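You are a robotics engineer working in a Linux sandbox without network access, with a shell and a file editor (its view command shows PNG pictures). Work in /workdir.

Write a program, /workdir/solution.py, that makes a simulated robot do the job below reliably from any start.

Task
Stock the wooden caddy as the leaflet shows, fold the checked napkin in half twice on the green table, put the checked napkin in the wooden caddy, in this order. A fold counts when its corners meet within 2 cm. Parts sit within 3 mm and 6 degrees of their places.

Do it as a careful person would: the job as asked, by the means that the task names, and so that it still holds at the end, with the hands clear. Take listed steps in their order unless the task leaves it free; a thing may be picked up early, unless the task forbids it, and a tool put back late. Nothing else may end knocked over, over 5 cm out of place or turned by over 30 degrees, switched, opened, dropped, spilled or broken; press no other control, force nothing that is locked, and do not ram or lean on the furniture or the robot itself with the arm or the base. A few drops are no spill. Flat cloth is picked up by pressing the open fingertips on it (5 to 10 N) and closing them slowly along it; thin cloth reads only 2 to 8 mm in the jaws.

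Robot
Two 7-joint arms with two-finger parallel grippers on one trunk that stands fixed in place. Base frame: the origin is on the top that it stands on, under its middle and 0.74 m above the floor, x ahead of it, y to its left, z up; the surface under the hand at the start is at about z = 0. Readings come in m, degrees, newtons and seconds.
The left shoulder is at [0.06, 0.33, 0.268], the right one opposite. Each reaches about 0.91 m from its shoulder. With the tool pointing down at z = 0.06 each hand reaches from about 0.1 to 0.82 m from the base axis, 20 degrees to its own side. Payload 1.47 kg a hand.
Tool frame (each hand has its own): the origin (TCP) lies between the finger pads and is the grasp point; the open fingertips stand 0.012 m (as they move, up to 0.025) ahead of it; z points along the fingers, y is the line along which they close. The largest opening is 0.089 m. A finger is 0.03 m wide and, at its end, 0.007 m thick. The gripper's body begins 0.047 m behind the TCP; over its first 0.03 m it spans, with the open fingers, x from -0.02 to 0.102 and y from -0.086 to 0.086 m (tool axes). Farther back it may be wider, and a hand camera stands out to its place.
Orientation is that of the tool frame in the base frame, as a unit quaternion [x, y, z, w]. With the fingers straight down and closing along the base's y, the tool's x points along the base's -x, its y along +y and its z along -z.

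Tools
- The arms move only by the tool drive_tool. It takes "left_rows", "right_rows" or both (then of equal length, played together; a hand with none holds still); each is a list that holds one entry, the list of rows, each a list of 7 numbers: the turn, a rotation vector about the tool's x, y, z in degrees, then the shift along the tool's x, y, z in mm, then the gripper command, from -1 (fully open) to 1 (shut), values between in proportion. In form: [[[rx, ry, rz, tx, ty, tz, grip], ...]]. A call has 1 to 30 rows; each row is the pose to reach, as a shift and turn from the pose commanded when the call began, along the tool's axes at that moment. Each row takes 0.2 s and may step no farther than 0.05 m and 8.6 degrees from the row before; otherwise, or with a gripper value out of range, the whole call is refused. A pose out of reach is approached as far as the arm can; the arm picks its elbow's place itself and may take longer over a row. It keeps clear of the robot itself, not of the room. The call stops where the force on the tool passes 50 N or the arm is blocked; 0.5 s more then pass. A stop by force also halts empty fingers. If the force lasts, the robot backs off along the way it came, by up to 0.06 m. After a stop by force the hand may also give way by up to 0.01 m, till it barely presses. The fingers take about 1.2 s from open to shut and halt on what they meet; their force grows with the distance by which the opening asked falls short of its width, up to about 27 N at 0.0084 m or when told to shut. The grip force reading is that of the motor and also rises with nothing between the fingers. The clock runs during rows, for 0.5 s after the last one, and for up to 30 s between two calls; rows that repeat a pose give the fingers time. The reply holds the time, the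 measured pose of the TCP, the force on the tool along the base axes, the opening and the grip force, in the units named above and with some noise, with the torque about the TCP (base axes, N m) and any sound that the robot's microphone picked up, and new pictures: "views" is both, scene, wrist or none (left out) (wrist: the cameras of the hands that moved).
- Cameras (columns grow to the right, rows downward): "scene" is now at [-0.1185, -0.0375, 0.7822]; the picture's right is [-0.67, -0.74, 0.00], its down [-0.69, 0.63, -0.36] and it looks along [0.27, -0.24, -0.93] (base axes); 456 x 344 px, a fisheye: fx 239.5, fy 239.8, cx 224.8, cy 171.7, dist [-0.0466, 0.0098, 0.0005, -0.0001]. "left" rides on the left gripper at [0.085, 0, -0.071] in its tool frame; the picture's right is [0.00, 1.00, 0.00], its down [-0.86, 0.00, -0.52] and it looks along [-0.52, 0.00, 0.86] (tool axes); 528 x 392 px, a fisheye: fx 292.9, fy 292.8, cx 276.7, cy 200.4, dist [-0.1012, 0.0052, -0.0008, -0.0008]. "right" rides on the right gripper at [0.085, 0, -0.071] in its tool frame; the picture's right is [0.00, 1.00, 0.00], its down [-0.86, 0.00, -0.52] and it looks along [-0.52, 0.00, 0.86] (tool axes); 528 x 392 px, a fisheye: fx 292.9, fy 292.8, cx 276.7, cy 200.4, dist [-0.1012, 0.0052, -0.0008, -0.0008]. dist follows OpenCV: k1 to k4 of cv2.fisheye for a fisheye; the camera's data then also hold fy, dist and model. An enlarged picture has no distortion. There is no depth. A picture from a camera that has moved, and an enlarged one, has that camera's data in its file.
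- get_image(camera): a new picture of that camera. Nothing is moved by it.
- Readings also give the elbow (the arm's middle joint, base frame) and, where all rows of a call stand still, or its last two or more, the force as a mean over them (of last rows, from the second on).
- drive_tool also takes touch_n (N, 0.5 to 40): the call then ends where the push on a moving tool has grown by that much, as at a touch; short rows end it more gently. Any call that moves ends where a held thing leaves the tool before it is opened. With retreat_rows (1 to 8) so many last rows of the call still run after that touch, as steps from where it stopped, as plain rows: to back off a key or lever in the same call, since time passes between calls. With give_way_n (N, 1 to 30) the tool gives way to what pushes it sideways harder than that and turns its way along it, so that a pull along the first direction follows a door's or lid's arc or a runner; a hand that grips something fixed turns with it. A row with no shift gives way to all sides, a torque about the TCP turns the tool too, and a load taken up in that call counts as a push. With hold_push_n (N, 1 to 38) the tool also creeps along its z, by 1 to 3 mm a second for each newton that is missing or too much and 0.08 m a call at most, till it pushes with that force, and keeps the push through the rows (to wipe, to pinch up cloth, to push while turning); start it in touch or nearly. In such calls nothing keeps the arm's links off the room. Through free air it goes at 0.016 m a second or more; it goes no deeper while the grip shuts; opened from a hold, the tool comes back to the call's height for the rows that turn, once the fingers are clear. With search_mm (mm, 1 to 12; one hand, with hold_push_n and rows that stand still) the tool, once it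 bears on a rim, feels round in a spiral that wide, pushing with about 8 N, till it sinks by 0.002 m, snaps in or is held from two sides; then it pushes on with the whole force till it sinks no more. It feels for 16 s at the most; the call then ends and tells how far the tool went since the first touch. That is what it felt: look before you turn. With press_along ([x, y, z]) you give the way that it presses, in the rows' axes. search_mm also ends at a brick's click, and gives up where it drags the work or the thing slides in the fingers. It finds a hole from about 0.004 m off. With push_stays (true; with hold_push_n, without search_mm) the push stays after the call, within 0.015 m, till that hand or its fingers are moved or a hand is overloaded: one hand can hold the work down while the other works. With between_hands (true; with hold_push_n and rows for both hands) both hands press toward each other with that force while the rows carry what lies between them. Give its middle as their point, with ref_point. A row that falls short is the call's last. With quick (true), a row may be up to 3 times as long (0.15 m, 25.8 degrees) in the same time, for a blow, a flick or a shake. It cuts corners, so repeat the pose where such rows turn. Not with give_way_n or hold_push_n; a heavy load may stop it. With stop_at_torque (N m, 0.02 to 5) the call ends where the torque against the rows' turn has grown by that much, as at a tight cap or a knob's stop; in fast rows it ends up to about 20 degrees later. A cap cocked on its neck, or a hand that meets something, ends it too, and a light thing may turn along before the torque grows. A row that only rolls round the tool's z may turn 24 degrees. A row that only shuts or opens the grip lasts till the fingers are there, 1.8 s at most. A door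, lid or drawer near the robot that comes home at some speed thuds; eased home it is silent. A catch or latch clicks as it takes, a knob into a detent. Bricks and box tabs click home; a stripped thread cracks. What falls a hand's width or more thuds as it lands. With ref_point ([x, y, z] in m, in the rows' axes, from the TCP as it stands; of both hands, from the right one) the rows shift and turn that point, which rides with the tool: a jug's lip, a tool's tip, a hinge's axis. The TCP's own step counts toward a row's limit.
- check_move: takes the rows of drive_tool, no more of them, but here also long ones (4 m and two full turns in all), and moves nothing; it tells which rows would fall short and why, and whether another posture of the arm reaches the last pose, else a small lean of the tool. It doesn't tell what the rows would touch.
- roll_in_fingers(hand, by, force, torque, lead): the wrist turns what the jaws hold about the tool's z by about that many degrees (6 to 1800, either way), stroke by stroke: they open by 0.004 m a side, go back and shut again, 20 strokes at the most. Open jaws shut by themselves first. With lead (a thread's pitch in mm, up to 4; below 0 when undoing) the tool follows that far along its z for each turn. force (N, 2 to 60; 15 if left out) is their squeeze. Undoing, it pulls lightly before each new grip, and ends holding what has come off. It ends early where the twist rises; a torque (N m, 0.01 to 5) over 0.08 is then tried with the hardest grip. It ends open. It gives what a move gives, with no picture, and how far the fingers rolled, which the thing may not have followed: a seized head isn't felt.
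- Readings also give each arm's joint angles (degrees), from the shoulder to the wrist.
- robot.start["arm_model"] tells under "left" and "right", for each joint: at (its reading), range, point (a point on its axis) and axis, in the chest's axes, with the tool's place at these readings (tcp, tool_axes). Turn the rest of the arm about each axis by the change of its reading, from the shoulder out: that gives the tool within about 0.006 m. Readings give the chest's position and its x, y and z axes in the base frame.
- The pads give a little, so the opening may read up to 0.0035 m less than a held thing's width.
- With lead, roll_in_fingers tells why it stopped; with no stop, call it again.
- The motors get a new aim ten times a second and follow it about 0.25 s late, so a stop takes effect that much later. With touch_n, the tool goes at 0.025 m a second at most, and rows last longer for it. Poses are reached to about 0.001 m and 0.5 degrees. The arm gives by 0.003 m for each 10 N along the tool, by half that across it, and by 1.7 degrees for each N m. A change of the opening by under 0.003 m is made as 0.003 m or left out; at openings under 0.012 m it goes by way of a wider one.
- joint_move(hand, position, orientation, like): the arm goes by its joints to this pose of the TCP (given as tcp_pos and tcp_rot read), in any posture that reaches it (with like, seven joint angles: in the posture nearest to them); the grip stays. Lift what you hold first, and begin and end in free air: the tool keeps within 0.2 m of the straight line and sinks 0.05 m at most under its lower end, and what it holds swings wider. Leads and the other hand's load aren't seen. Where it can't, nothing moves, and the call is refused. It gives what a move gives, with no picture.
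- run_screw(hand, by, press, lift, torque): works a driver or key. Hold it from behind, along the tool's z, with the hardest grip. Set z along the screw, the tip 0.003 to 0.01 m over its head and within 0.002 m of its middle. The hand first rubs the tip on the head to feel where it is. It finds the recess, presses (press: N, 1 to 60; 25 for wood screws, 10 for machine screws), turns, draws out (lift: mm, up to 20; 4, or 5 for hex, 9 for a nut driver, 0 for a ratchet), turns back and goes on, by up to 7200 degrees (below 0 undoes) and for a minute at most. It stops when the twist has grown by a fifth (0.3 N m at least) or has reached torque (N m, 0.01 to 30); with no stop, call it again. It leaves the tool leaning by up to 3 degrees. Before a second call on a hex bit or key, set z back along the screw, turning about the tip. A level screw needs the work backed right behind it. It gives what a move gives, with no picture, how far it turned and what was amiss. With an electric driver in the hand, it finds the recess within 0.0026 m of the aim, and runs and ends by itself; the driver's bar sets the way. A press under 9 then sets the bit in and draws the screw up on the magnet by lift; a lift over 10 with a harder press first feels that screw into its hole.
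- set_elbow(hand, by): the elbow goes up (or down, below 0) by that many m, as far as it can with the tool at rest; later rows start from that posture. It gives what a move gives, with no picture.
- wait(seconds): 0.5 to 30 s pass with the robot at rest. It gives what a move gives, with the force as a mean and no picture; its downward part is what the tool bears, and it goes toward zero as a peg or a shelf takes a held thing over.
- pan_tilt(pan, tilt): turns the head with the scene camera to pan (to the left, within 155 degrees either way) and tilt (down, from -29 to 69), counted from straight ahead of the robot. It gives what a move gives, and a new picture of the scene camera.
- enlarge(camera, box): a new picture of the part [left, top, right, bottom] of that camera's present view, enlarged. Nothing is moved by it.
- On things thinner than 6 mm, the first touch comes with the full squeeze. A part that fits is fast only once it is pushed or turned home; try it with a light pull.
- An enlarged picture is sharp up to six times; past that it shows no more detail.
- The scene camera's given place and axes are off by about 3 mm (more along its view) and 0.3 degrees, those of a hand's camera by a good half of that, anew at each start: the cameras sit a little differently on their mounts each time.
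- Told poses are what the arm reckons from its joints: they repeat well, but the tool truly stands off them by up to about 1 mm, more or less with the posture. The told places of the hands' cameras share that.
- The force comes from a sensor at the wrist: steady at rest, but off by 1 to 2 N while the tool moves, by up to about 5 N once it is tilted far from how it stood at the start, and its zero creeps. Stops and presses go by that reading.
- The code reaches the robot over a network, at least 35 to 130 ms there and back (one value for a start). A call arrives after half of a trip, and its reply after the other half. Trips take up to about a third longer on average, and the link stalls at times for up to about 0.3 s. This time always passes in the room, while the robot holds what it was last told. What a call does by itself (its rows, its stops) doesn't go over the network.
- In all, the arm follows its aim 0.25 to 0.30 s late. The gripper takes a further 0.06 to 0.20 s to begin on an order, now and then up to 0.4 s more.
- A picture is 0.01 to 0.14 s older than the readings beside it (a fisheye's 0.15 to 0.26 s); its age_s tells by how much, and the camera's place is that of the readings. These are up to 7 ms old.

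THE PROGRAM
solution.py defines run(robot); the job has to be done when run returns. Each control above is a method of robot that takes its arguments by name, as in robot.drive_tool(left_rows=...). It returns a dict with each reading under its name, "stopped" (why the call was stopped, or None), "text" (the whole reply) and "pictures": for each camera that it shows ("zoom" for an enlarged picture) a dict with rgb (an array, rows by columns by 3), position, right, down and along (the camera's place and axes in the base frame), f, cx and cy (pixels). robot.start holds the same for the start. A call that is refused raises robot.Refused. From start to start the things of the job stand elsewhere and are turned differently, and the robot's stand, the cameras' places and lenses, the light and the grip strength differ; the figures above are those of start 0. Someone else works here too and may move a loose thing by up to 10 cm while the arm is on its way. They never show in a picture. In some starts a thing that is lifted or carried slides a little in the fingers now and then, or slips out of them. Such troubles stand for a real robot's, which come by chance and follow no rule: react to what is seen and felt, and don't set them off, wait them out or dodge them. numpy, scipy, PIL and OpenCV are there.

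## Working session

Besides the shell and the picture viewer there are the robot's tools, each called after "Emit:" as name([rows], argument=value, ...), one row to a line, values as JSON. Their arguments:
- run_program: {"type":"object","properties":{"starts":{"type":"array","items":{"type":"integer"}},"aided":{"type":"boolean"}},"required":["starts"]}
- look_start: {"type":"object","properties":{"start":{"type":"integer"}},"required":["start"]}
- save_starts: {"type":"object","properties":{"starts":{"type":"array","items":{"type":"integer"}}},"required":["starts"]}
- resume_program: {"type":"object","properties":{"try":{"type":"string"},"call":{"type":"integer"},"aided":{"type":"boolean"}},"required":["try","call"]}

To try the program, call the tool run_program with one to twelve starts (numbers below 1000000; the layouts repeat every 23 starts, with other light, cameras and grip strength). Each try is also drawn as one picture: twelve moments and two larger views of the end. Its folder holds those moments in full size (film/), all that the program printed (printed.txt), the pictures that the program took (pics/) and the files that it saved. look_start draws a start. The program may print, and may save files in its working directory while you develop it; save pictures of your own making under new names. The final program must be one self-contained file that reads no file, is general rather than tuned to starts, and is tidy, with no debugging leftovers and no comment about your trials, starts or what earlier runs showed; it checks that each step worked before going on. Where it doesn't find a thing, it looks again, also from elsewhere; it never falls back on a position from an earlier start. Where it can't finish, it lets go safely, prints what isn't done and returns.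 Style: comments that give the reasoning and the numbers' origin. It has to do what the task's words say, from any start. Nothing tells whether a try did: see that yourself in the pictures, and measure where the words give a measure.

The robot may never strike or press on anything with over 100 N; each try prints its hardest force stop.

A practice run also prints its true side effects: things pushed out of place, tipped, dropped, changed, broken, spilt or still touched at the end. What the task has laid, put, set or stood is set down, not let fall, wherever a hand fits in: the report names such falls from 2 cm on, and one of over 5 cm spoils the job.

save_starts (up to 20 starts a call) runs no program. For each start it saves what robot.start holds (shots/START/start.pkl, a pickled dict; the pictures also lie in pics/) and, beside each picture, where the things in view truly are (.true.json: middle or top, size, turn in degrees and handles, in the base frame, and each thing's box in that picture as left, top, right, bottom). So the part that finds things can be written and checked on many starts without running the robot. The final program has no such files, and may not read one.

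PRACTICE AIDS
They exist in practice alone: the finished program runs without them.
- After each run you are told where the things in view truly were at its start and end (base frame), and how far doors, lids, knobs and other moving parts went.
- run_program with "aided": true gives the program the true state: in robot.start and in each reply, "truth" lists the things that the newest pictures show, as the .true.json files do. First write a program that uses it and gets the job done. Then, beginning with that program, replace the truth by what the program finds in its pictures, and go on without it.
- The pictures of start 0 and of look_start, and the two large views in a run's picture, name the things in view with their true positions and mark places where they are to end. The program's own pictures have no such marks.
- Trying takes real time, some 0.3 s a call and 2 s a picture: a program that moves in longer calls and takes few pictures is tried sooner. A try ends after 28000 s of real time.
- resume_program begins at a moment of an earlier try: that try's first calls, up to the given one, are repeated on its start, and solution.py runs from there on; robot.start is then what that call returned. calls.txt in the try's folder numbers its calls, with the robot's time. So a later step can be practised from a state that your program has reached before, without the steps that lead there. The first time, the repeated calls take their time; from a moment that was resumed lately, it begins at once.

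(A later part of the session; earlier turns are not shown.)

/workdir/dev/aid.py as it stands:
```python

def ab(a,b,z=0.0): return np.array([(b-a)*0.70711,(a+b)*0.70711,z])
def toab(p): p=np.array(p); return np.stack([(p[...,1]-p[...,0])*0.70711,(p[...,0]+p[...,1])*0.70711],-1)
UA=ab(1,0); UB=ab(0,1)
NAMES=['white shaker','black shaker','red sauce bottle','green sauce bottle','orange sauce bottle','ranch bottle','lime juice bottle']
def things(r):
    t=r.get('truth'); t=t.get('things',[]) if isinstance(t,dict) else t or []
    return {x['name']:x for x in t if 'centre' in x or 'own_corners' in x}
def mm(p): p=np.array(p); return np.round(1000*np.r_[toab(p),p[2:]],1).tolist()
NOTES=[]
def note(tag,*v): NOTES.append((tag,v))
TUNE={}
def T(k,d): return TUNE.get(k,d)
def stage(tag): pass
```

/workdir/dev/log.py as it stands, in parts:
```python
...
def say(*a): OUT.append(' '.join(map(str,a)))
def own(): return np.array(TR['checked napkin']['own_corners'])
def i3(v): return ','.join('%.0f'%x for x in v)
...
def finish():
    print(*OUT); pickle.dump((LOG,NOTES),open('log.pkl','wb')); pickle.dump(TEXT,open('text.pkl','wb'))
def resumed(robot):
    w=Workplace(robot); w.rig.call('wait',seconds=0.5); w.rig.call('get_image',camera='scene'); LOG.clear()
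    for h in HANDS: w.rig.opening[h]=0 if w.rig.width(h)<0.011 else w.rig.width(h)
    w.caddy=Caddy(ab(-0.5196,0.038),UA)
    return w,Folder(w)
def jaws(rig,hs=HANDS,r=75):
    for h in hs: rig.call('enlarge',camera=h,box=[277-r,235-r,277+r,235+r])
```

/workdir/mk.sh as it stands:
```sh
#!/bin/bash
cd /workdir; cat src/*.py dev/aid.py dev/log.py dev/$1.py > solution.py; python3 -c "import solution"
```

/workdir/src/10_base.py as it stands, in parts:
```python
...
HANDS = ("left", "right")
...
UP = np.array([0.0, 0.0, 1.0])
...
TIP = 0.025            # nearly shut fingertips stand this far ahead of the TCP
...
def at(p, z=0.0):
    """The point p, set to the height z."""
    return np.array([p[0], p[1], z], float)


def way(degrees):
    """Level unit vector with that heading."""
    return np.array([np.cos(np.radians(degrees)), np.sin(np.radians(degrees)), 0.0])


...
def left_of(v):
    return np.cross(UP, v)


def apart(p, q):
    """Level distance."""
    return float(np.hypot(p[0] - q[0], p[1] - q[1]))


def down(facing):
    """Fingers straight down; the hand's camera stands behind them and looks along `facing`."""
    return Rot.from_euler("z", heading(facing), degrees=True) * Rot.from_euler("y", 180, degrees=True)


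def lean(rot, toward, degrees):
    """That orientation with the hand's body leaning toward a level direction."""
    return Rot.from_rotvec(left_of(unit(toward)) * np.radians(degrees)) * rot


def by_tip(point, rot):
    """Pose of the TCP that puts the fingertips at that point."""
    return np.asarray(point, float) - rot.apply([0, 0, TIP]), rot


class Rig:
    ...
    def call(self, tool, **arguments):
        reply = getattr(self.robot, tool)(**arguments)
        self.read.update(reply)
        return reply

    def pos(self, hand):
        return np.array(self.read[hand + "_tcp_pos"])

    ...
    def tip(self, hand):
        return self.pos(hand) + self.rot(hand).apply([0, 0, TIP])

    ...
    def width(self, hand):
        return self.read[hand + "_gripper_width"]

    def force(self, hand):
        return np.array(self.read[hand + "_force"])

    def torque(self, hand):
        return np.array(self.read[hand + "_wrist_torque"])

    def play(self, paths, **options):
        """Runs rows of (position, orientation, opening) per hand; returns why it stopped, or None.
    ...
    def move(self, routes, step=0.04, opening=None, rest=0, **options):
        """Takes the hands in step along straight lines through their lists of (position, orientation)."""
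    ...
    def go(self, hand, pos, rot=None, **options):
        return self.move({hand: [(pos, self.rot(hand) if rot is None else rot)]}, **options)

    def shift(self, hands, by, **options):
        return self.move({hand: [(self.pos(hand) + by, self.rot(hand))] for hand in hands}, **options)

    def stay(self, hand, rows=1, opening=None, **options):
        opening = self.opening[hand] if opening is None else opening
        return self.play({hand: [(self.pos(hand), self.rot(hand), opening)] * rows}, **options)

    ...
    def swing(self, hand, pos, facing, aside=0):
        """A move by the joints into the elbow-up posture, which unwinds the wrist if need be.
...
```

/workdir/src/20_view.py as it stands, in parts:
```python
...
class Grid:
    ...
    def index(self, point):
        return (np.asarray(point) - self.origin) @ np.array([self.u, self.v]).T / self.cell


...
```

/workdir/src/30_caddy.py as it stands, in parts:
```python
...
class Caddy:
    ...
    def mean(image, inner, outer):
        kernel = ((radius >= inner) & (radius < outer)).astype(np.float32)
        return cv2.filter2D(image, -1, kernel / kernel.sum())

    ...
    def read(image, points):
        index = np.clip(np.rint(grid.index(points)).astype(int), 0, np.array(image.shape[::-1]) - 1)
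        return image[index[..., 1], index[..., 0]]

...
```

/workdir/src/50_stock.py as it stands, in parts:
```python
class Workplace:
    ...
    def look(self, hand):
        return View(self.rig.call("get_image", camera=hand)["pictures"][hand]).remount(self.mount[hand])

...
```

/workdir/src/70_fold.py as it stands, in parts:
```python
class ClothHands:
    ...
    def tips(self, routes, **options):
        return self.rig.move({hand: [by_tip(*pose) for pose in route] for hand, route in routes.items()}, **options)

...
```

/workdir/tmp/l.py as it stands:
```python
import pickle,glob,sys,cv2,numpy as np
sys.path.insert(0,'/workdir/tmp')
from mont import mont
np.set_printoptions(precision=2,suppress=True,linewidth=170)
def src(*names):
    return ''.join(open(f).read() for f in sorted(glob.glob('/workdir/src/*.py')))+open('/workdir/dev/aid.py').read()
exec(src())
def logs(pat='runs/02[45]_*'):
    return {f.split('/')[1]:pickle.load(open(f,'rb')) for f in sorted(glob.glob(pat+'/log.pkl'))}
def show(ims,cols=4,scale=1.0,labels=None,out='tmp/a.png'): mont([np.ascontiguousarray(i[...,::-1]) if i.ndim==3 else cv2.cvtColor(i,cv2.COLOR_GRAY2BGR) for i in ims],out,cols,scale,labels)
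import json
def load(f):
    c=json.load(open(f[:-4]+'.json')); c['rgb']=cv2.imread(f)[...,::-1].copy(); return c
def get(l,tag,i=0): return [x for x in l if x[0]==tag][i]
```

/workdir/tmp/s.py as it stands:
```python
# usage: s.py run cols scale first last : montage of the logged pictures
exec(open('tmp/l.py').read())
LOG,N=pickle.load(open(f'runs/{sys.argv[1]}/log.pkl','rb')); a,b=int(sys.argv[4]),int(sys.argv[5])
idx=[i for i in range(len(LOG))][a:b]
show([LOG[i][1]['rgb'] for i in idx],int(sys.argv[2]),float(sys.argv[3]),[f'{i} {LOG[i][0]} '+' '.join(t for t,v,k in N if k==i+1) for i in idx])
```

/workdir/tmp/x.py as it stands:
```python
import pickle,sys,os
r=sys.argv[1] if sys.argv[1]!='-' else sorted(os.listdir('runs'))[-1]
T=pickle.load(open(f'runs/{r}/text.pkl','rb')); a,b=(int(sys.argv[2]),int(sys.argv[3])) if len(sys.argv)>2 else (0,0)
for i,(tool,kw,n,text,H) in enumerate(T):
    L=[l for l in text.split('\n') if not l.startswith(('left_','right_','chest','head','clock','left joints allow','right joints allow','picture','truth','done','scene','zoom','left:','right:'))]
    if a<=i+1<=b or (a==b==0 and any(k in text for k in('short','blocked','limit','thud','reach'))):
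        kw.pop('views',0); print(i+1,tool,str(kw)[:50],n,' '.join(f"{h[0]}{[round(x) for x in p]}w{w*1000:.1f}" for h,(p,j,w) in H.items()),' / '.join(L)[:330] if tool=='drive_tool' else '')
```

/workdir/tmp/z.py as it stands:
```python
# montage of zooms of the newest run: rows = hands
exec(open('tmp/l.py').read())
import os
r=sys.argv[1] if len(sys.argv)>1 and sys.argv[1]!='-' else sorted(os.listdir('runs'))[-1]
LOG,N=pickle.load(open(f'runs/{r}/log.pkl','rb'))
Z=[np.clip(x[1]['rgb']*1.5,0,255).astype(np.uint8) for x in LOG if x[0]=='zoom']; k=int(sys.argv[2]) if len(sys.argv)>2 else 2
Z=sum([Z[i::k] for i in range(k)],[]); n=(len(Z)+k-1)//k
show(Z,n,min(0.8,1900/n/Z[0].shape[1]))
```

Emit:
resume_program(try="runs/036_start44", call=76, aided=true)

```text
start 44: the program ran to its end; ended at 238 s after 72 calls; force stops 0; side effects: none; picture: runs/044_start44/film.png
truly, at the start (base frame, m): white shaker middle [0.717, -0.297, 0.048], turned 135.0 degrees; black shaker middle [0.674, -0.419, 0.048], turned 135.0 degrees; red sauce bottle middle [0.552, -0.462, 0.055], turned 135.0 degrees; green sauce bottle middle [0.729, -0.364, 0.055], turned 135.0 degrees; orange sauce bottle middle [0.607, -0.407, 0.055], turned 135.0 degrees; ranch bottle middle [0.662, -0.352, 0.055], turned 135.0 degrees; lime juice bottle middle [0.619, -0.474, 0.055], turned 135.0 degrees; checked napkin middle [0.194, 0.027, 0.014], its own corners [[0.247, 0.031, 0.001], [0.231, -0.056, 0.004], [0.12, -0.092, 0.001], [0.168, 0.155, 0.001]], 35% lying open; green table top [0.214, -0.26, 0.0], turned 135.0 degrees; wooden caddy top [0.508, -0.227, 0.006], turned 135.0 degrees; table caddy leaflet middle [0.334, -0.637, 0.133], turned 153.0 degrees; wooden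 caddy middle [0.486, -0.249, 0.015], turned 135.0 degrees; bottle board middle [0.654, -0.4, 0.004], turned 135.0 degrees
truly, at the end (base frame, m): white shaker middle [0.717, -0.297, 0.048], turned 135.0 degrees; black shaker middle [0.674, -0.419, 0.048], turned 135.0 degrees; red sauce bottle middle [0.552, -0.462, 0.055], turned 135.0 degrees; green sauce bottle middle [0.729, -0.364, 0.055], turned 135.0 degrees; orange sauce bottle middle [0.607, -0.407, 0.055], turned 135.0 degrees; ranch bottle middle [0.662, -0.352, 0.055], turned 135.0 degrees; lime juice bottle middle [0.619, -0.474, 0.055], turned 135.0 degrees; checked napkin middle [0.498, -0.188, 0.013], its own corners [[0.385, -0.22, 0.007], [0.397, -0.166, 0.007], [0.395, -0.197, 0.007], [0.387, -0.215, 0.009]], 25% lying open; green table top [0.214, -0.26, 0.0], turned 135.0 degrees; wooden caddy top [0.508, -0.227, 0.006], turned 135.0 degrees; wooden caddy middle [0.486, -0.249, 0.015], turned 135.0 degrees; bottle board middle [0.654, -0.4, 0.004], turned 135.0 degrees; soup bowl middle [0.368, 0.679, 0.194], turned -135.0 degrees; table caddy leaflet middle [0.334, -0.637, 0.133], turned 153.0 degrees
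el(0.12 3,13) lw3.5[17,20,-9,-8,5:1.2] er(0.13 7,15) rw4.6[-5:2.0] D125 
 lifted@26 3-0 0,13,10 2-1 4,5,3 | f(1:-13,82 0.65 -7,-34) f(1:-0,2 0.68 5,34) 
 laid@32 3-0 -0,16,11 2-1 -20,-22,9 | 
 fold2@36 2-1 -17,-27,0 3-1 -13,-40,1 0-1 -15,-50,0 MAX 52 | 
 pressed2@45 2-1 -17,-27,0 3-1 -13,-42,2 0-1 -14,-51,0 MAX 53 | el(0.14 -0,1) lw3.2[-8,-6:2.3] er(0.33 -0,-11) rw3.2[-8,-3:2.3] D139 short@64 short@65 short@66 short@67 
 tray@72 2-1 -20,-23,0 3-1 -28,-42,2 0-1 -30,-47,0 MAX 55 |
```

```bash
cd /workdir; python3 tmp/s.py 044_start44 5 0.72 0 24; python3 tmp/x.py 044_start44
```

```text
64 drive_tool {} [23, 23] l[-524, 292, 55]w3.2 r[-530, 144, 49]w3.2 left hand out of reach, approached as far as the arm can: row 23 (row 23: the arm is stretched; short by 0.006 m and 0.0 degrees) / hardest press of base, trunk or arm so far: 31 N / stops so far: 1
65 drive_tool {} [7, 7] l[-524, 292, 54]w13.3 r[-536, 144, 49]w13.3 left hand out of reach, approached as far as the arm can: row 1 (row 1: the arm is stretched; short by 0.007 m and 0.0 degrees) / hardest press of base, trunk or arm so far: 31 N / stops so far: 1
66 drive_tool {} [2, 2] l[-522, 291, 105]w50.0 r[-535, 144, 109]w50.0 left hand out of reach, approached as far as the arm can: row 2 (row 2: the arm is stretched; short by 0.01 m and 0.0 degrees) / hardest press of base, trunk or arm so far: 31 N / stops so far: 1
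67 drive_tool {} [2, 2] l[-520, 291, 124]w50.0 r[-536, 144, 134]w50.0 left hand out of reach, approached as far as the arm can: row 1 (row 1: the arm is stretched; short by 0.01 m and 0.0 degrees) / hardest press of base, trunk or arm so far: 31 N / stops so far: 1
```

View /workdir/tmp/a.png

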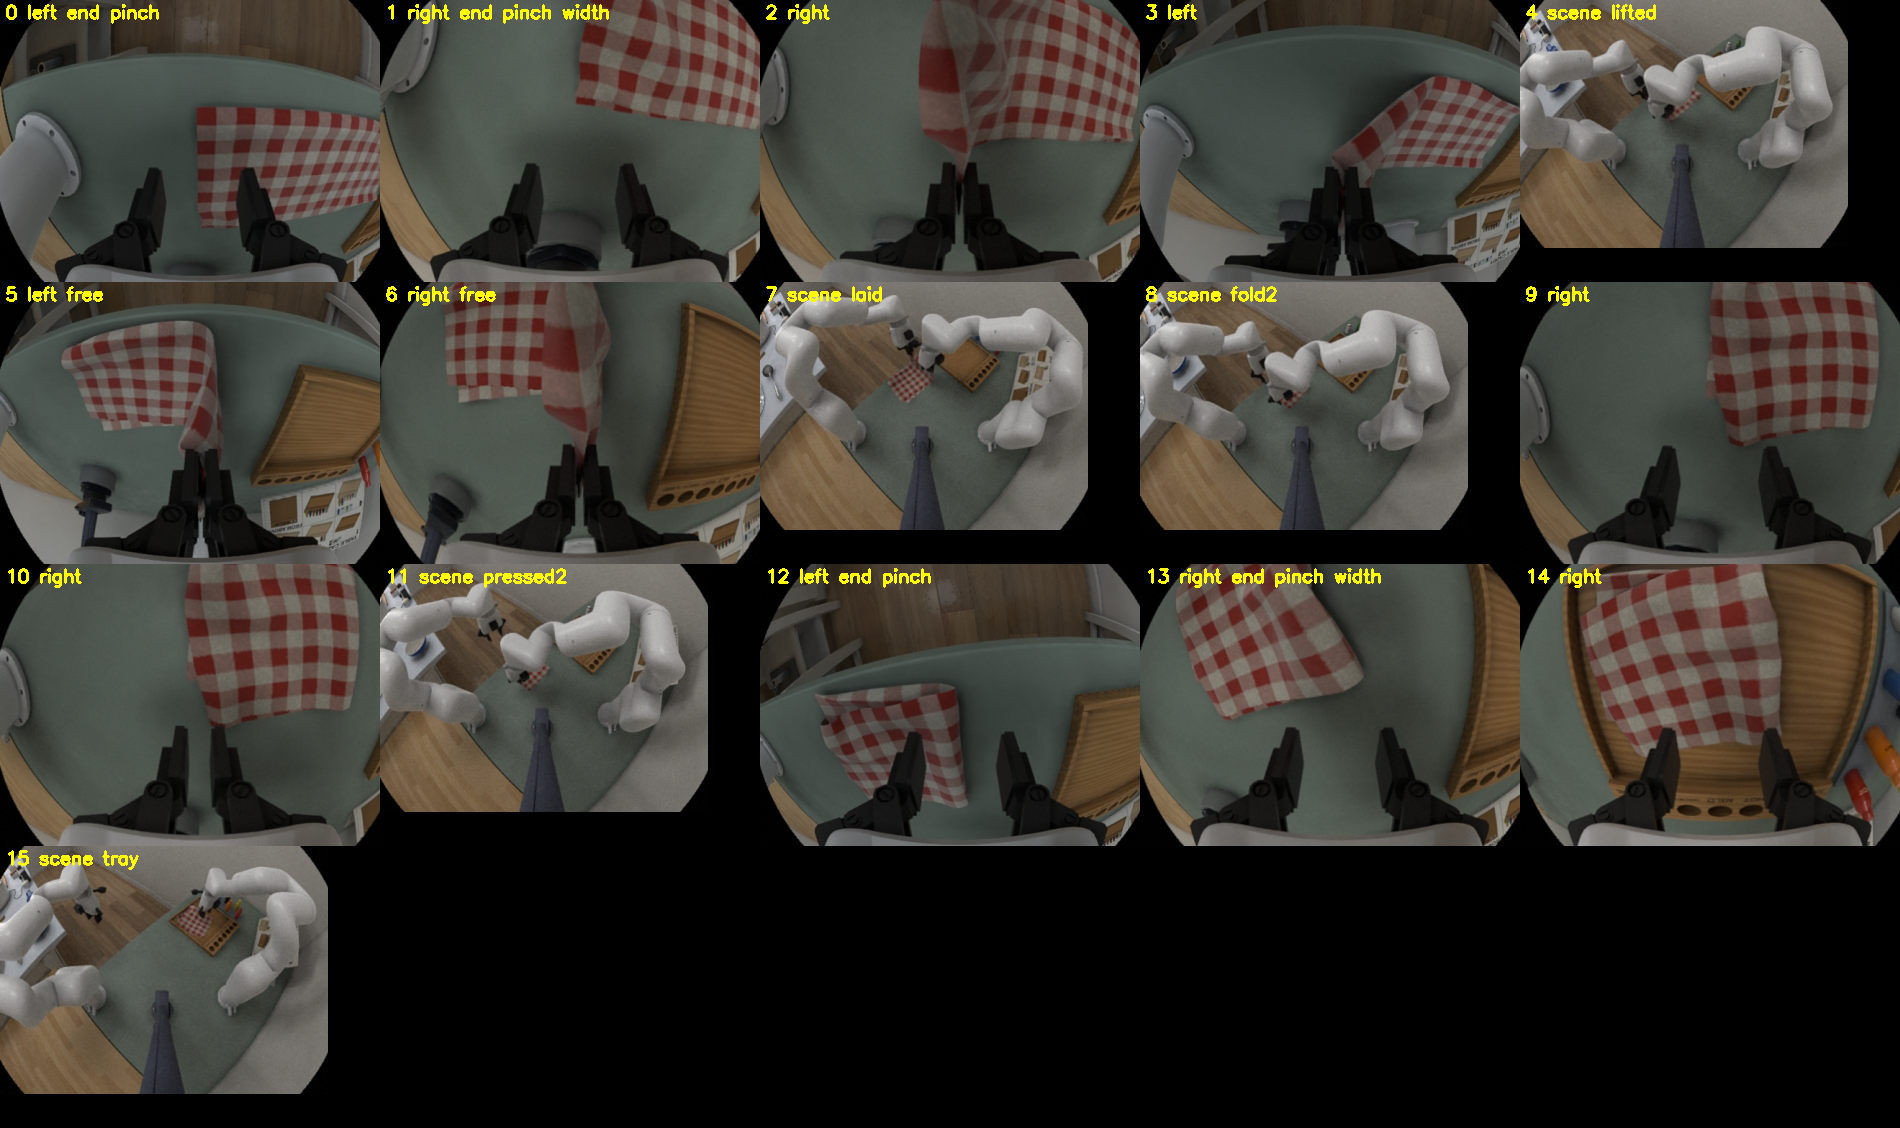

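```bash
cd /workdir; grep -n "def \|hook" dev/old70.txt | head -40; sed -n '/def release/,/^    def [a-z]/p' dev/old70.txt | head -60; cat dev/e5.py; for r in 030 031 032 033 034 035; do echo $r; cat runs/${r}_start31/printed.txt | cut -c1-700; done
```

```text
9:    def __init__(self, place):
12:    def tips(self, routes, **options):
15:    def look_at(self, spots, facing, height=0.14):
20:    def layers(self, hand):
24:    def pinch(self, hand, hem, out, facing, layers):
31:        def rot(opening):
44:    def rub(self, hand, spot, facing, push, by=None):
53:    def slip_off(self):
60:    def open_outward(self, out):
66:    def pinch_pair(self, hems, out, facing, layers):
91:    def find_napkin(self):
105:    def choose_corners(self, view, outline):
118:    def hems(hand, corner):
122:    def flatten(self, hand, corner):
140:    def stretch(self, side):
144:        def pull():
152:    def fold_once(self):
203:    def fold_twice(self):
225:    def stow(self):
def run(robot):
    w,f=resumed(robot); rig=w.rig; C=own()*[1,1,0]
    side=unit(C[0]-C[1]); out=-left_of(side); hem=(C[0]+C[1])/2; width=0.309
    def to(arc): f.tips({h:[(at(hem+width/2*SIDE[h]*side-(0.04+s)*out,z),lean(down(side),out,t)) for s,z,t in arc] for h in HANDS},step=0.02)
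    jaws(rig)
    to([(0.07,0.10,20),(0.025,0.06,40),(0,0.025,40),(0,0.014,40)]); jaws(rig)
    for h in HANDS: rig.stay(h,2,opening=0.012)
    jaws(rig)
    for k in range(3):
        rig.play({h:[(rig.pos(h)+(0.006*UP-rig.rot(h).apply([0,0,0.045]))/3,rig.rot(h),0.03)] for h in HANDS}); jaws(rig)
    stage('fold1'); finish()
030

 fold1 3-0 5,-6,1 2-1 1,10,7 |
031
3 l t2.0 e0.2>0.2,-0.0 cop17,2 F6.6 z-0.6 W2.4
 -7 l t3.0 e-0.4>-0.4,-0.1 cop26,0 F7.6 z-0.3 W12.7
 -13 STOP stopped in row 10 (left hand): the arm was blocked (hand on something  l t4.0 e-0.2>-0.6,0.1 cop23,-5 F8.0 z-0.1 W13.2
 none 
 end 3-0 8,-8,0 2-1 1,11,6 |
032
3 l t2.0 e0.2>0.0,0.0 cop14,5 F7.5 z-0.6 W2.9
 -3 l t3.0 e-0.1>-0.5,-0.1 cop27,2 F7.9 z-0.4 W3.2
 -10 l t4.0 e0.1>-0.2,0.1 cop27,-5 F7.3 z0.3 W3.6
 none 
 end 3-0 4,4,5 2-1 6,17,4 |
033
-b [0.2, -32.0, 37.6, 164.2, 27.0, 45.5, 58.4]
 b0.34 0,0:18 5,0:-1 10,0:-20 0,12:36 8,12:18
 b0.28 0,0:2 5,0:-16 10,0:-31 0,12:14 8,12:-12
+a [17.0, -27.5, 18.7, 165.0, 12.7, 42.0, -20.8]
 b0.34 0,0:21 5,0:2 10,0:-20 0,12:36 8,12:21
 b0.28 0,0:10 5,0:-12 10,0:-31 0,12:21 8,12:-9
every row is in reach
 right z0 a0:74 a-0.03:70 a-0.08:38
 right z0.12 a0:49 a-0.03:27 a-0.08:24
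034
held L4,-42,3 R-6,-44,12 | o30 L6,-55,-7 R-2,-50,2 | o60 L6,-55,-7 R-3,-45,1 | low L6,-55,-7 R-3,-45,1 | half L6,-49,-7 R-3,-45,1 | swept L5,-20,10 R-8,-35,1 | up L6,-8,5 R-0,8,11 |
035
held L13,40,8 R-12,40,9 | open L14,12,1 R-11,13,1 | up L14,12,1 R-11,13,1 | pressed L12,7,1 R-11,8,1 |
```

```bash
cd /workdir; sed -n 53,65p dev/old70.txt; sed -n '/^def run/,$p' runs/034_start31/solution.py; python3 tmp/z.py 034_start31 2
```

```text
    def slip_off(self):
        """Opens a little while drawing back along the leaning fingers, so that the pleats unroll flat."""
        rig = self.rig
        rig.play({hand: [(rig.pos(hand), rig.rot(hand), 0.012)] * 2
                  + [(rig.pos(hand) + part * (0.006 * UP - rig.rot(hand).apply([0, 0, 0.045])), rig.rot(hand), 0.03)
                     for part in (0.25, 0.5, 0.75, 1)] for hand in HANDS})

    def open_outward(self, out):
        """Opens with the inner fingers standing still, which lets the pleats out the way they came."""
        rig = self.rig
        rig.play({hand: [(rig.pos(hand) + opening / 2 * out, rig.rot(hand), opening)
                         for opening in [*np.linspace(self.NARROW, 0.05, 5), 0.05, 0.05]] for hand in HANDS})

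def run(robot):
    w,f=resumed(robot); rig=w.rig; C=own()*[1,1,0]
    side=unit(C[0]-C[1]); out=-left_of(side); hem=(C[0]+C[1])/2; width=0.309
    def to(arc,**k): f.tips({h:[(at(hem+width/2*SIDE[h]*side-(0.04+s)*out,z),lean(down(side),out,t)) for s,z,t in arc] for h in HANDS},**{'step':0.02,**k})
    to([(0.07,0.10,10),(0.025,0.06,20),(0,0.025,20),(0,0.012,20)]); jaws(rig); gaps('held')
    rig.play({h:[(rig.pos(h),rig.rot(h),o) for o in (0.013,0.02,0.03,0.03)] for h in HANDS}); jaws(rig); gaps('o30')
    to([(0,0.02,0)],opening=0.06); jaws(rig); gaps('o60')
    to([(0,0.007,0)],opening=0.06,rest=2); jaws(rig); gaps('low')
    to([(-0.03,0.007,0)],step=0.006); jaws(rig); gaps('half')
    to([(-0.06,0.007,0)],step=0.006); jaws(rig); gaps('swept')
    rig.shift(HANDS,0.05*UP); gaps('up')
    finish()
```

View /workdir/tmp/a.png

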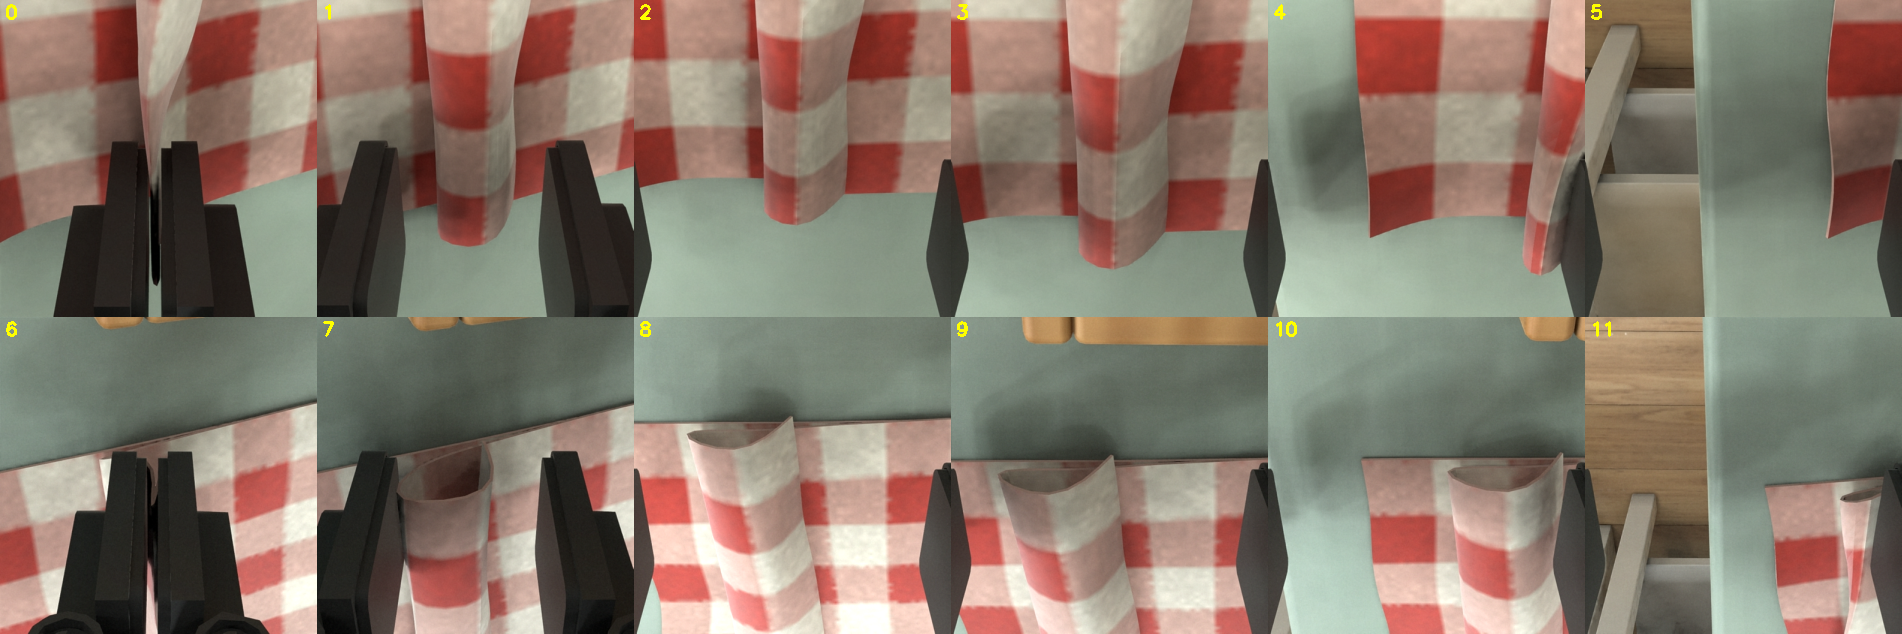

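```bash
cd /workdir; cat > dev/e9.py <<'E'
def oncloth(f,hand,spot,facing,wide=0.046,push=8,n=10,lift=0.06,back=True):
    rig=f.rig; out=left_of(facing); rise=0
    def rot(o): return lean(down(facing),out,np.degrees(rise/(wide+0.009)))
    f.tips({hand:[(at(spot,z),rot(wide)) for z in (0.06,0.025,0.012)]},opening=wide,rest=2)
    F0,T0=rig.force(hand),rig.torque(hand); rig.stay(hand,8,hold_push_n=push); log=[]
    for _ in range(4):
        F,Q=rig.force(hand)-F0,rig.torque(hand)-T0; c=-(Q@left_of(out)+TIP*F@out)/max(F[2],4); log.append(c*1000)
        if abs(c)<0.006: break
        rise-=0.04*c; rig.play({hand:[(*by_tip(rig.tip(hand),rot(wide)),wide)]*4},hold_push_n=push)
    rows=[(rig.pos(hand),rig.rot(hand),o) for o in np.linspace(wide,0.013,n)[1:]]
    rig.play({hand:rows+[(*rows[-1][:2],0)]*2},hold_push_n=push); w0=rig.width(hand)
    t=rig.tip(hand); f.tips({hand:[(at(t,lift),down(facing))]},step=0.02,rest=2); f.place.look(hand)
    rig.call('get_image',camera='scene'); C=own(); say(f'[{i3(log)}] W{w0*1000:.1f}>{rig.width(hand)*1000:.1f}',*[i3(mm(c)) for c in C],'\n')
    if back:
        f.tips({hand:[(at(t,0.01),down(facing))]},step=0.02); rig.stay(hand,3,opening=0.05); rig.shift([hand],0.06*UP)
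def run(robot):
    w,f=resumed(robot); rig=w.rig; C=own()*[1,1,0]; say(*[i3(mm(c)) for c in C],'\n')
    rig.move({h:[(at(rig.pos(h),0.2),rig.rot(h))] for h in HANDS}); rig.go('left',ab(0.2,0.55,0.3),down(way(150)))
    mid=C.mean(0); rig.swing('right',at(mid,0.17),-UB)
    oncloth(f,'right',mid+0.012*UB,-UB,push=10)
    oncloth(f,'right',mid+0.012*UB-0.07*UA,-UB,push=20)
    oncloth(f,'right',mid+0.012*UB+0.07*UA,-UB,push=5,wide=0.07)
    oncloth(f,'right',mid+0.14*UB,-UB,push=10)
    finish()
E
./mk.sh e9
```

```text
(no output)
```

Emit:
resume_program(try="runs/036_start44", call=76, aided=true)

```text
start 44: the program ran to its end; ended at 203 s after 49 calls; force stops 0; side effects: none; picture: runs/045_start44/film.png
truly, at the start (base frame, m): white shaker middle [0.717, -0.297, 0.048], turned 135.0 degrees; black shaker middle [0.674, -0.419, 0.048], turned 135.0 degrees; red sauce bottle middle [0.552, -0.462, 0.055], turned 135.0 degrees; green sauce bottle middle [0.729, -0.364, 0.055], turned 135.0 degrees; orange sauce bottle middle [0.607, -0.407, 0.055], turned 135.0 degrees; ranch bottle middle [0.662, -0.352, 0.055], turned 135.0 degrees; lime juice bottle middle [0.619, -0.474, 0.055], turned 135.0 degrees; checked napkin middle [0.194, 0.027, 0.014], its own corners [[0.247, 0.031, 0.001], [0.231, -0.056, 0.004], [0.12, -0.092, 0.001], [0.168, 0.155, 0.001]], 35% lying open; green table top [0.214, -0.26, 0.0], turned 135.0 degrees; wooden caddy top [0.508, -0.227, 0.006], turned 135.0 degrees; table caddy leaflet middle [0.334, -0.637, 0.133], turned 153.0 degrees; wooden caddy middle [0.486, -0.249, 0.015], turned 135.0 degrees; bottle board middle [0.654, -0.4, 0.004], turned 135.0 degrees
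truly, at the end (base frame, m): black shaker middle [0.674, -0.419, 0.048], turned 135.0 degrees; red sauce bottle middle [0.552, -0.462, 0.055], turned 135.0 degrees; orange sauce bottle middle [0.607, -0.407, 0.055], turned 135.0 degrees; lime juice bottle middle [0.619, -0.474, 0.055], turned 135.0 degrees; checked napkin middle [0.295, 0.055, 0.008], its own corners [[0.176, 0.028, 0.001], [0.318, -0.045, 0.001], [0.325, -0.092, 0.002], [0.159, 0.061, 0.001]], 38% lying open; green table top [0.214, -0.26, 0.0], turned 135.0 degrees; wooden caddy top [0.508, -0.227, 0.006], turned 135.0 degrees; soup bowl middle [0.368, 0.679, 0.194], turned -135.0 degrees; wooden caddy middle [0.486, -0.249, 0.015], turned 135.0 degrees; soup bowl middle [0.516, 0.813, 0.194], turned -135.0 degrees; ladle middle [0.279, 0.88, 0.204], turned 49.0 degrees
-16,170,0 -346,183,0 -342,190,0 -13,175,0 
 [4] W2.4>2.4 -26,162,1 -334,171,1 -303,148,1 -58,156,3 
 [2] W2.8>2.4 -28,158,1 -253,178,1 -262,158,3 -56,146,3 
 [15,-18,-18,44] W11.9>3.2 -118,148,1 -253,175,1 -298,141,5 -90,148,31 
 [6,17,-6,-8] W8.4>2.1 -103,144,1 -257,195,1 -292,168,1 -69,156,1
```

```bash
cd /workdir; python3 tmp/s.py $(ls runs | tail -1) 4 0.8 0 24
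```

```text
(no output)
```

View /workdir/tmp/a.png

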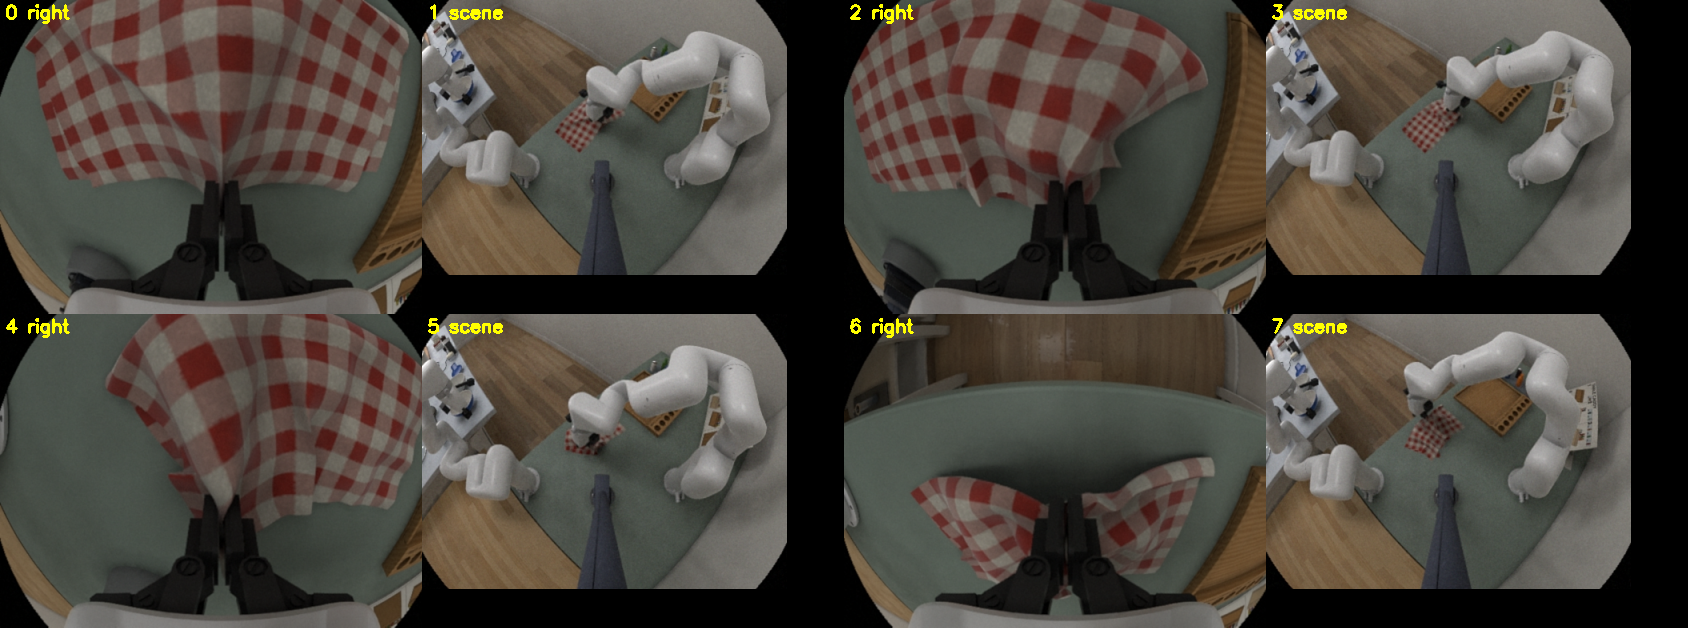

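```bash
cd /workdir; cat > dev/e9.py <<'E'
def spans(rig):
    rig.call('get_image',camera='scene'); C=own(); return np.array([apart(C[3],C[2]),apart(C[0],C[1])])*1000
def oncloth(f,hand,spot,facing,wide=0.046,push=8,n=10,lift=0.025):
    rig=f.rig; out=left_of(facing); rise=0; s0=spans(rig)
    def rot(o): return lean(down(facing),out,np.degrees(rise/(wide+0.009)))
    f.tips({hand:[(at(spot,z),rot(wide)) for z in (0.04,0.02,0.01)]},opening=wide,rest=2)
    F0,T0=rig.force(hand),rig.torque(hand); rig.stay(hand,8,hold_push_n=push); log=[]
    for _ in range(4):
        F,Q=rig.force(hand)-F0,rig.torque(hand)-T0; c=-(Q@left_of(out)+TIP*F@out)/max(F[2],4); log.append(c*1000)
        if abs(c)<0.006: break
        rise-=0.04*c; rig.play({hand:[(*by_tip(rig.tip(hand),rot(wide)),wide)]*4},hold_push_n=push)
    rows=[(rig.pos(hand),rig.rot(hand),o) for o in np.linspace(wide,0.013,n)[1:]]
    rig.play({hand:rows+[(*rows[-1][:2],0)]*2},hold_push_n=push); w0=rig.width(hand); s1=spans(rig)
    t=rig.tip(hand); f.tips({hand:[(at(t,lift),down(facing))]},step=0.02,rest=2); jaws(rig,[hand],100); s2=spans(rig)
    say(f'{push}N {wide} [{i3(log)}] W{w0*1000:.1f}>{rig.width(hand)*1000:.1f} from {i3(s0)} shut {i3(s0-s1)} up {i3(s0-s2)}\n')
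    f.tips({hand:[(at(t,0.005),down(facing))]},step=0.02); rig.stay(hand,6,hold_push_n=push)
    rig.play({hand:[(rig.pos(hand),rig.rot(hand),o) for o in np.linspace(0.013,wide+0.025,12)]},hold_push_n=push); rig.shift([hand],0.04*UP)
def run(robot):
    w,f=resumed(robot); rig=w.rig; C=own()*[1,1,0]
    rig.move({h:[(at(rig.pos(h),0.2),rig.rot(h))] for h in HANDS}); rig.go('left',ab(0.2,0.55,0.3),down(way(150)))
    mid=C.mean(0); rig.swing('right',at(mid,0.17),-UB)
    for push,wide in VAR:
        C=own()*[1,1,0]; oncloth(f,'right',C.mean(0)+0.018*UB,-UB,push=push,wide=wide)
    finish()
VAR=[(20,0.046),(15,0.06),(10,0.07),(30,0.046),(20,0.06),(10,0.046)]
E
./mk.sh e9
```

```text
(no output)
```

Emit:
resume_program(try="runs/036_start44", call=76, aided=true)

```text
start 44: the program crashed; ended at 239 s after 40 calls; force stops 0; side effects: napkin is still touched; picture: runs/046_start44/film.png
truly, at the start (base frame, m): white shaker middle [0.717, -0.297, 0.048], turned 135.0 degrees; black shaker middle [0.674, -0.419, 0.048], turned 135.0 degrees; red sauce bottle middle [0.552, -0.462, 0.055], turned 135.0 degrees; green sauce bottle middle [0.729, -0.364, 0.055], turned 135.0 degrees; orange sauce bottle middle [0.607, -0.407, 0.055], turned 135.0 degrees; ranch bottle middle [0.662, -0.352, 0.055], turned 135.0 degrees; lime juice bottle middle [0.619, -0.474, 0.055], turned 135.0 degrees; checked napkin middle [0.194, 0.027, 0.014], its own corners [[0.247, 0.031, 0.001], [0.231, -0.056, 0.004], [0.12, -0.092, 0.001], [0.168, 0.155, 0.001]], 35% lying open; green table top [0.214, -0.26, 0.0], turned 135.0 degrees; wooden caddy top [0.508, -0.227, 0.006], turned 135.0 degrees; table caddy leaflet middle [0.334, -0.637, 0.133],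 turned 153.0 degrees; wooden caddy middle [0.486, -0.249, 0.015], turned 135.0 degrees; bottle board middle [0.654, -0.4, 0.004], turned 135.0 degrees
truly, at the end (base frame, m): white shaker middle [0.717, -0.297, 0.048], turned 135.0 degrees; checked napkin middle [0.305, 0.056, 0.005], its own corners [[0.151, 0.068, 0.001], [0.327, -0.098, 0.001], [0.303, -0.087, 0.001], [0.167, 0.053, 0.003]], 44% lying open; green table top [0.214, -0.26, 0.0], turned 135.0 degrees; soup bowl middle [0.368, 0.679, 0.194], turned -135.0 degrees; wooden caddy middle [0.486, -0.249, 0.015], turned 135.0 degrees; soup bowl middle [0.516, 0.813, 0.194], turned -135.0 degrees; ladle middle [0.279, 0.88, 0.204], turned 49.0 degrees
Traceback (most recent call last):
  File "solution.py", line 1174, in run
    C=own()*[1,1,0]; oncloth(f,'right',C.mean(0)+0.018*UB,-UB,push=push,wide=wide)
                     ~~~~~~~^^^^^^^^^^^^^^^^^^^^^^^^^^^^^^^^^^^^^^^^^^^^^^^^^^^^^^
  File "solution.py", line 1168, in oncloth
    rig.play({hand:[(rig.pos(hand),rig.rot(hand),o) for o in np.linspace(0.013,wide+0.025,12)]},hold_push_n=push); rig.shift([hand],0.04*UP)
    ~~~~~~~~^^^^^^^^^^^^^^^^^^^^^^^^^^^^^^^^^^^^^^^^^^^^^^^^^^^^^^^^^^^^^^^^^^^^^^^^^^^^^^^^^^^^^^^^^^^^^^^^^^^^^
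  File "solution.py", line 120, in play
    stopped = self.call("drive_tool", views="none", **rows, **options)["stopped"]
              ~~~~~~~~~^^^^^^^^^^^^^^^^^^^^^^^^^^^^^^^^^^^^^^^^^^^^^^^
  File "solution.py", line 1106, in call
    r=_call(s,tool,**kw); TR.update(things(r))
  File "solution.py", line 80, in call
    reply = getattr(self.robot, tool)(**arguments)
Refused: -1.1348314606741576 is not a number from -1 to 1
```

```bash
cd /workdir; python3 tmp/z.py - 1
```

```text
Traceback (most recent call last):
  File "/workdir/tmp/z.py", line 5, in <module>
    LOG,N=pickle.load(open(f'runs/{r}/log.pkl','rb'))
                      ~~~~^^^^^^^^^^^^^^^^^^^^^^^^^^
FileNotFoundError: [Errno 2] No such file or directory: 'runs/046_start44/log.pkl'
```

View /workdir/tmp/a.png

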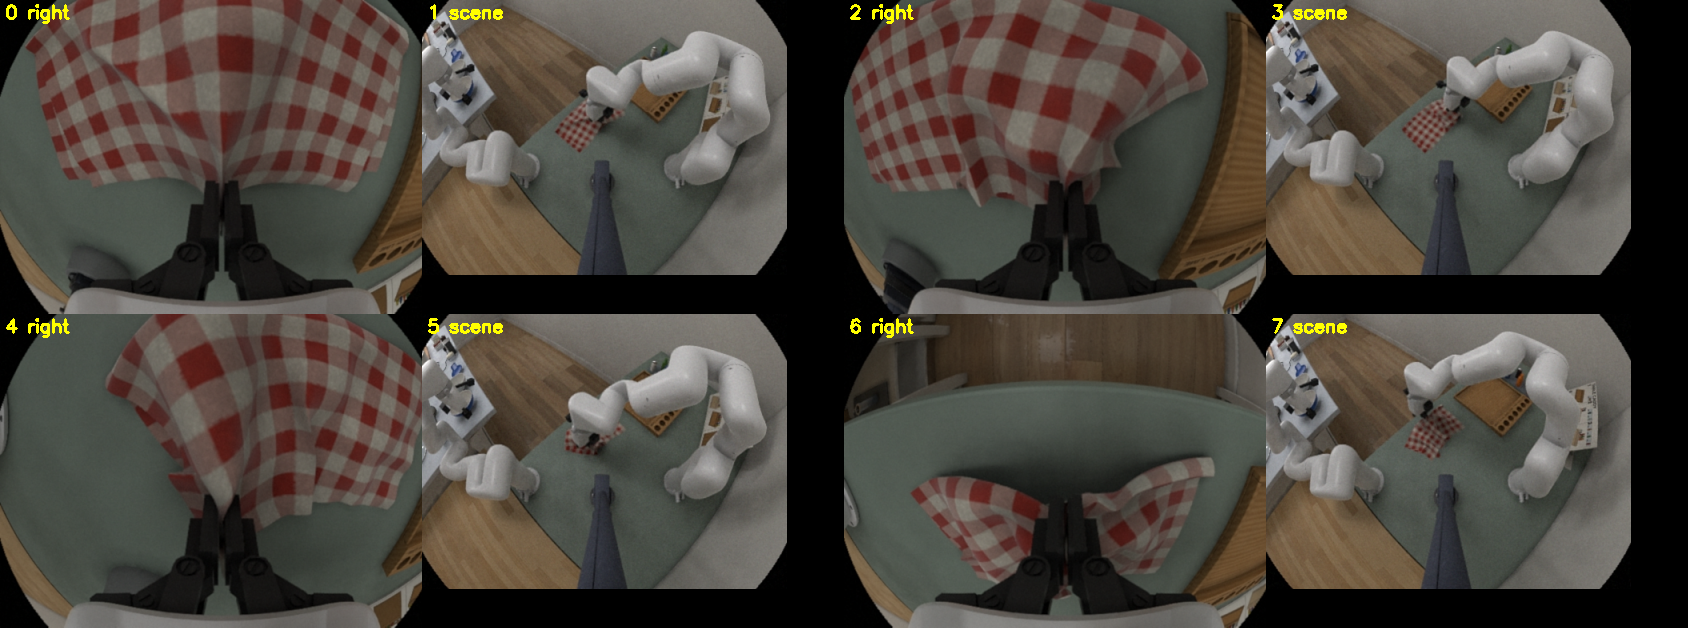

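```bash
cd /workdir; python3 - <<'E'
s=open('dev/e9.py').read()
s=s.replace('wide+0.025,12','min(0.088,wide+0.01),12')
s=s[:s.index('    for push,wide in VAR')]+'''    try:
        for push,wide,a in VAR:
            C=own()*[1,1,0]; oncloth(f,'right',C.mean(0)+0.018*UB+a*UA,-UB,push=push,wide=wide)
    except Exception: say(traceback.format_exc()[-300:])
    finish()
VAR=[(20,0.046,0),(10,0.07,-0.1),(20,0.06,0.1)]
'''
open('dev/e9.py','w').write(s)
E
./mk.sh e9; cat runs/046_start44/calls.txt | tail -3
```

```text
113 236.7 s get_image
114 237.5 s drive_tool
115 239.3 s drive_tool
```

Emit:
resume_program(try="runs/036_start44", call=76, aided=true)

```text
start 44: the program ran to its end; ended at 293 s after 42 calls; force stops 0; side effects: napkin is still touched; picture: runs/047_start44/film.png
truly, at the start (base frame, m): white shaker middle [0.717, -0.297, 0.048], turned 135.0 degrees; black shaker middle [0.674, -0.419, 0.048], turned 135.0 degrees; red sauce bottle middle [0.552, -0.462, 0.055], turned 135.0 degrees; green sauce bottle middle [0.729, -0.364, 0.055], turned 135.0 degrees; orange sauce bottle middle [0.607, -0.407, 0.055], turned 135.0 degrees; ranch bottle middle [0.662, -0.352, 0.055], turned 135.0 degrees; lime juice bottle middle [0.619, -0.474, 0.055], turned 135.0 degrees; checked napkin middle [0.194, 0.027, 0.014], its own corners [[0.247, 0.031, 0.001], [0.231, -0.056, 0.004], [0.12, -0.092, 0.001], [0.168, 0.155, 0.001]], 35% lying open; green table top [0.214, -0.26, 0.0], turned 135.0 degrees; wooden caddy top [0.508, -0.227, 0.006], turned 135.0 degrees; table caddy leaflet middle [0.334, -0.637, 0.133], turned 153.0 degrees; wooden caddy middle [0.486, -0.249, 0.015], turned 135.0 degrees; bottle board middle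 [0.654, -0.4, 0.004], turned 135.0 degrees
truly, at the end (base frame, m): red sauce bottle middle [0.552, -0.462, 0.055], turned 135.0 degrees; lime juice bottle middle [0.619, -0.474, 0.055], turned 135.0 degrees; checked napkin middle [0.305, 0.038, 0.003], its own corners [[0.131, 0.06, 0.001], [0.372, -0.116, 0.001], [0.36, -0.116, 0.001], [0.166, 0.044, 0.018]], 48% lying open; green table top [0.214, -0.26, 0.0], turned 135.0 degrees; soup bowl middle [0.368, 0.679, 0.194], turned -135.0 degrees; soup bowl middle [0.516, 0.813, 0.194], turned -135.0 degrees; wooden caddy middle [0.486, -0.249, 0.015], turned 135.0 degrees; ladle middle [0.279, 0.88, 0.204], turned 49.0 degrees
20N 0.046 [5] W3.2>2.4 from 329,330 shut 42,40 up 40,30
 STOP stopped in row 2 (right hand): the held thing left the tool; the comma 10N 0.07 [-9,-1] W4.6>3.5 from 282,316 shut 45,49 up 55,62
 STOP stopped in row 5 (right hand): the held thing left the tool; the comma 20N 0.06 [2] W91.7>6.6 from 268,296 shut 7,8 up 5,7
 STOP stopped in row 2 (right hand): the held thing left the tool; the comma
```

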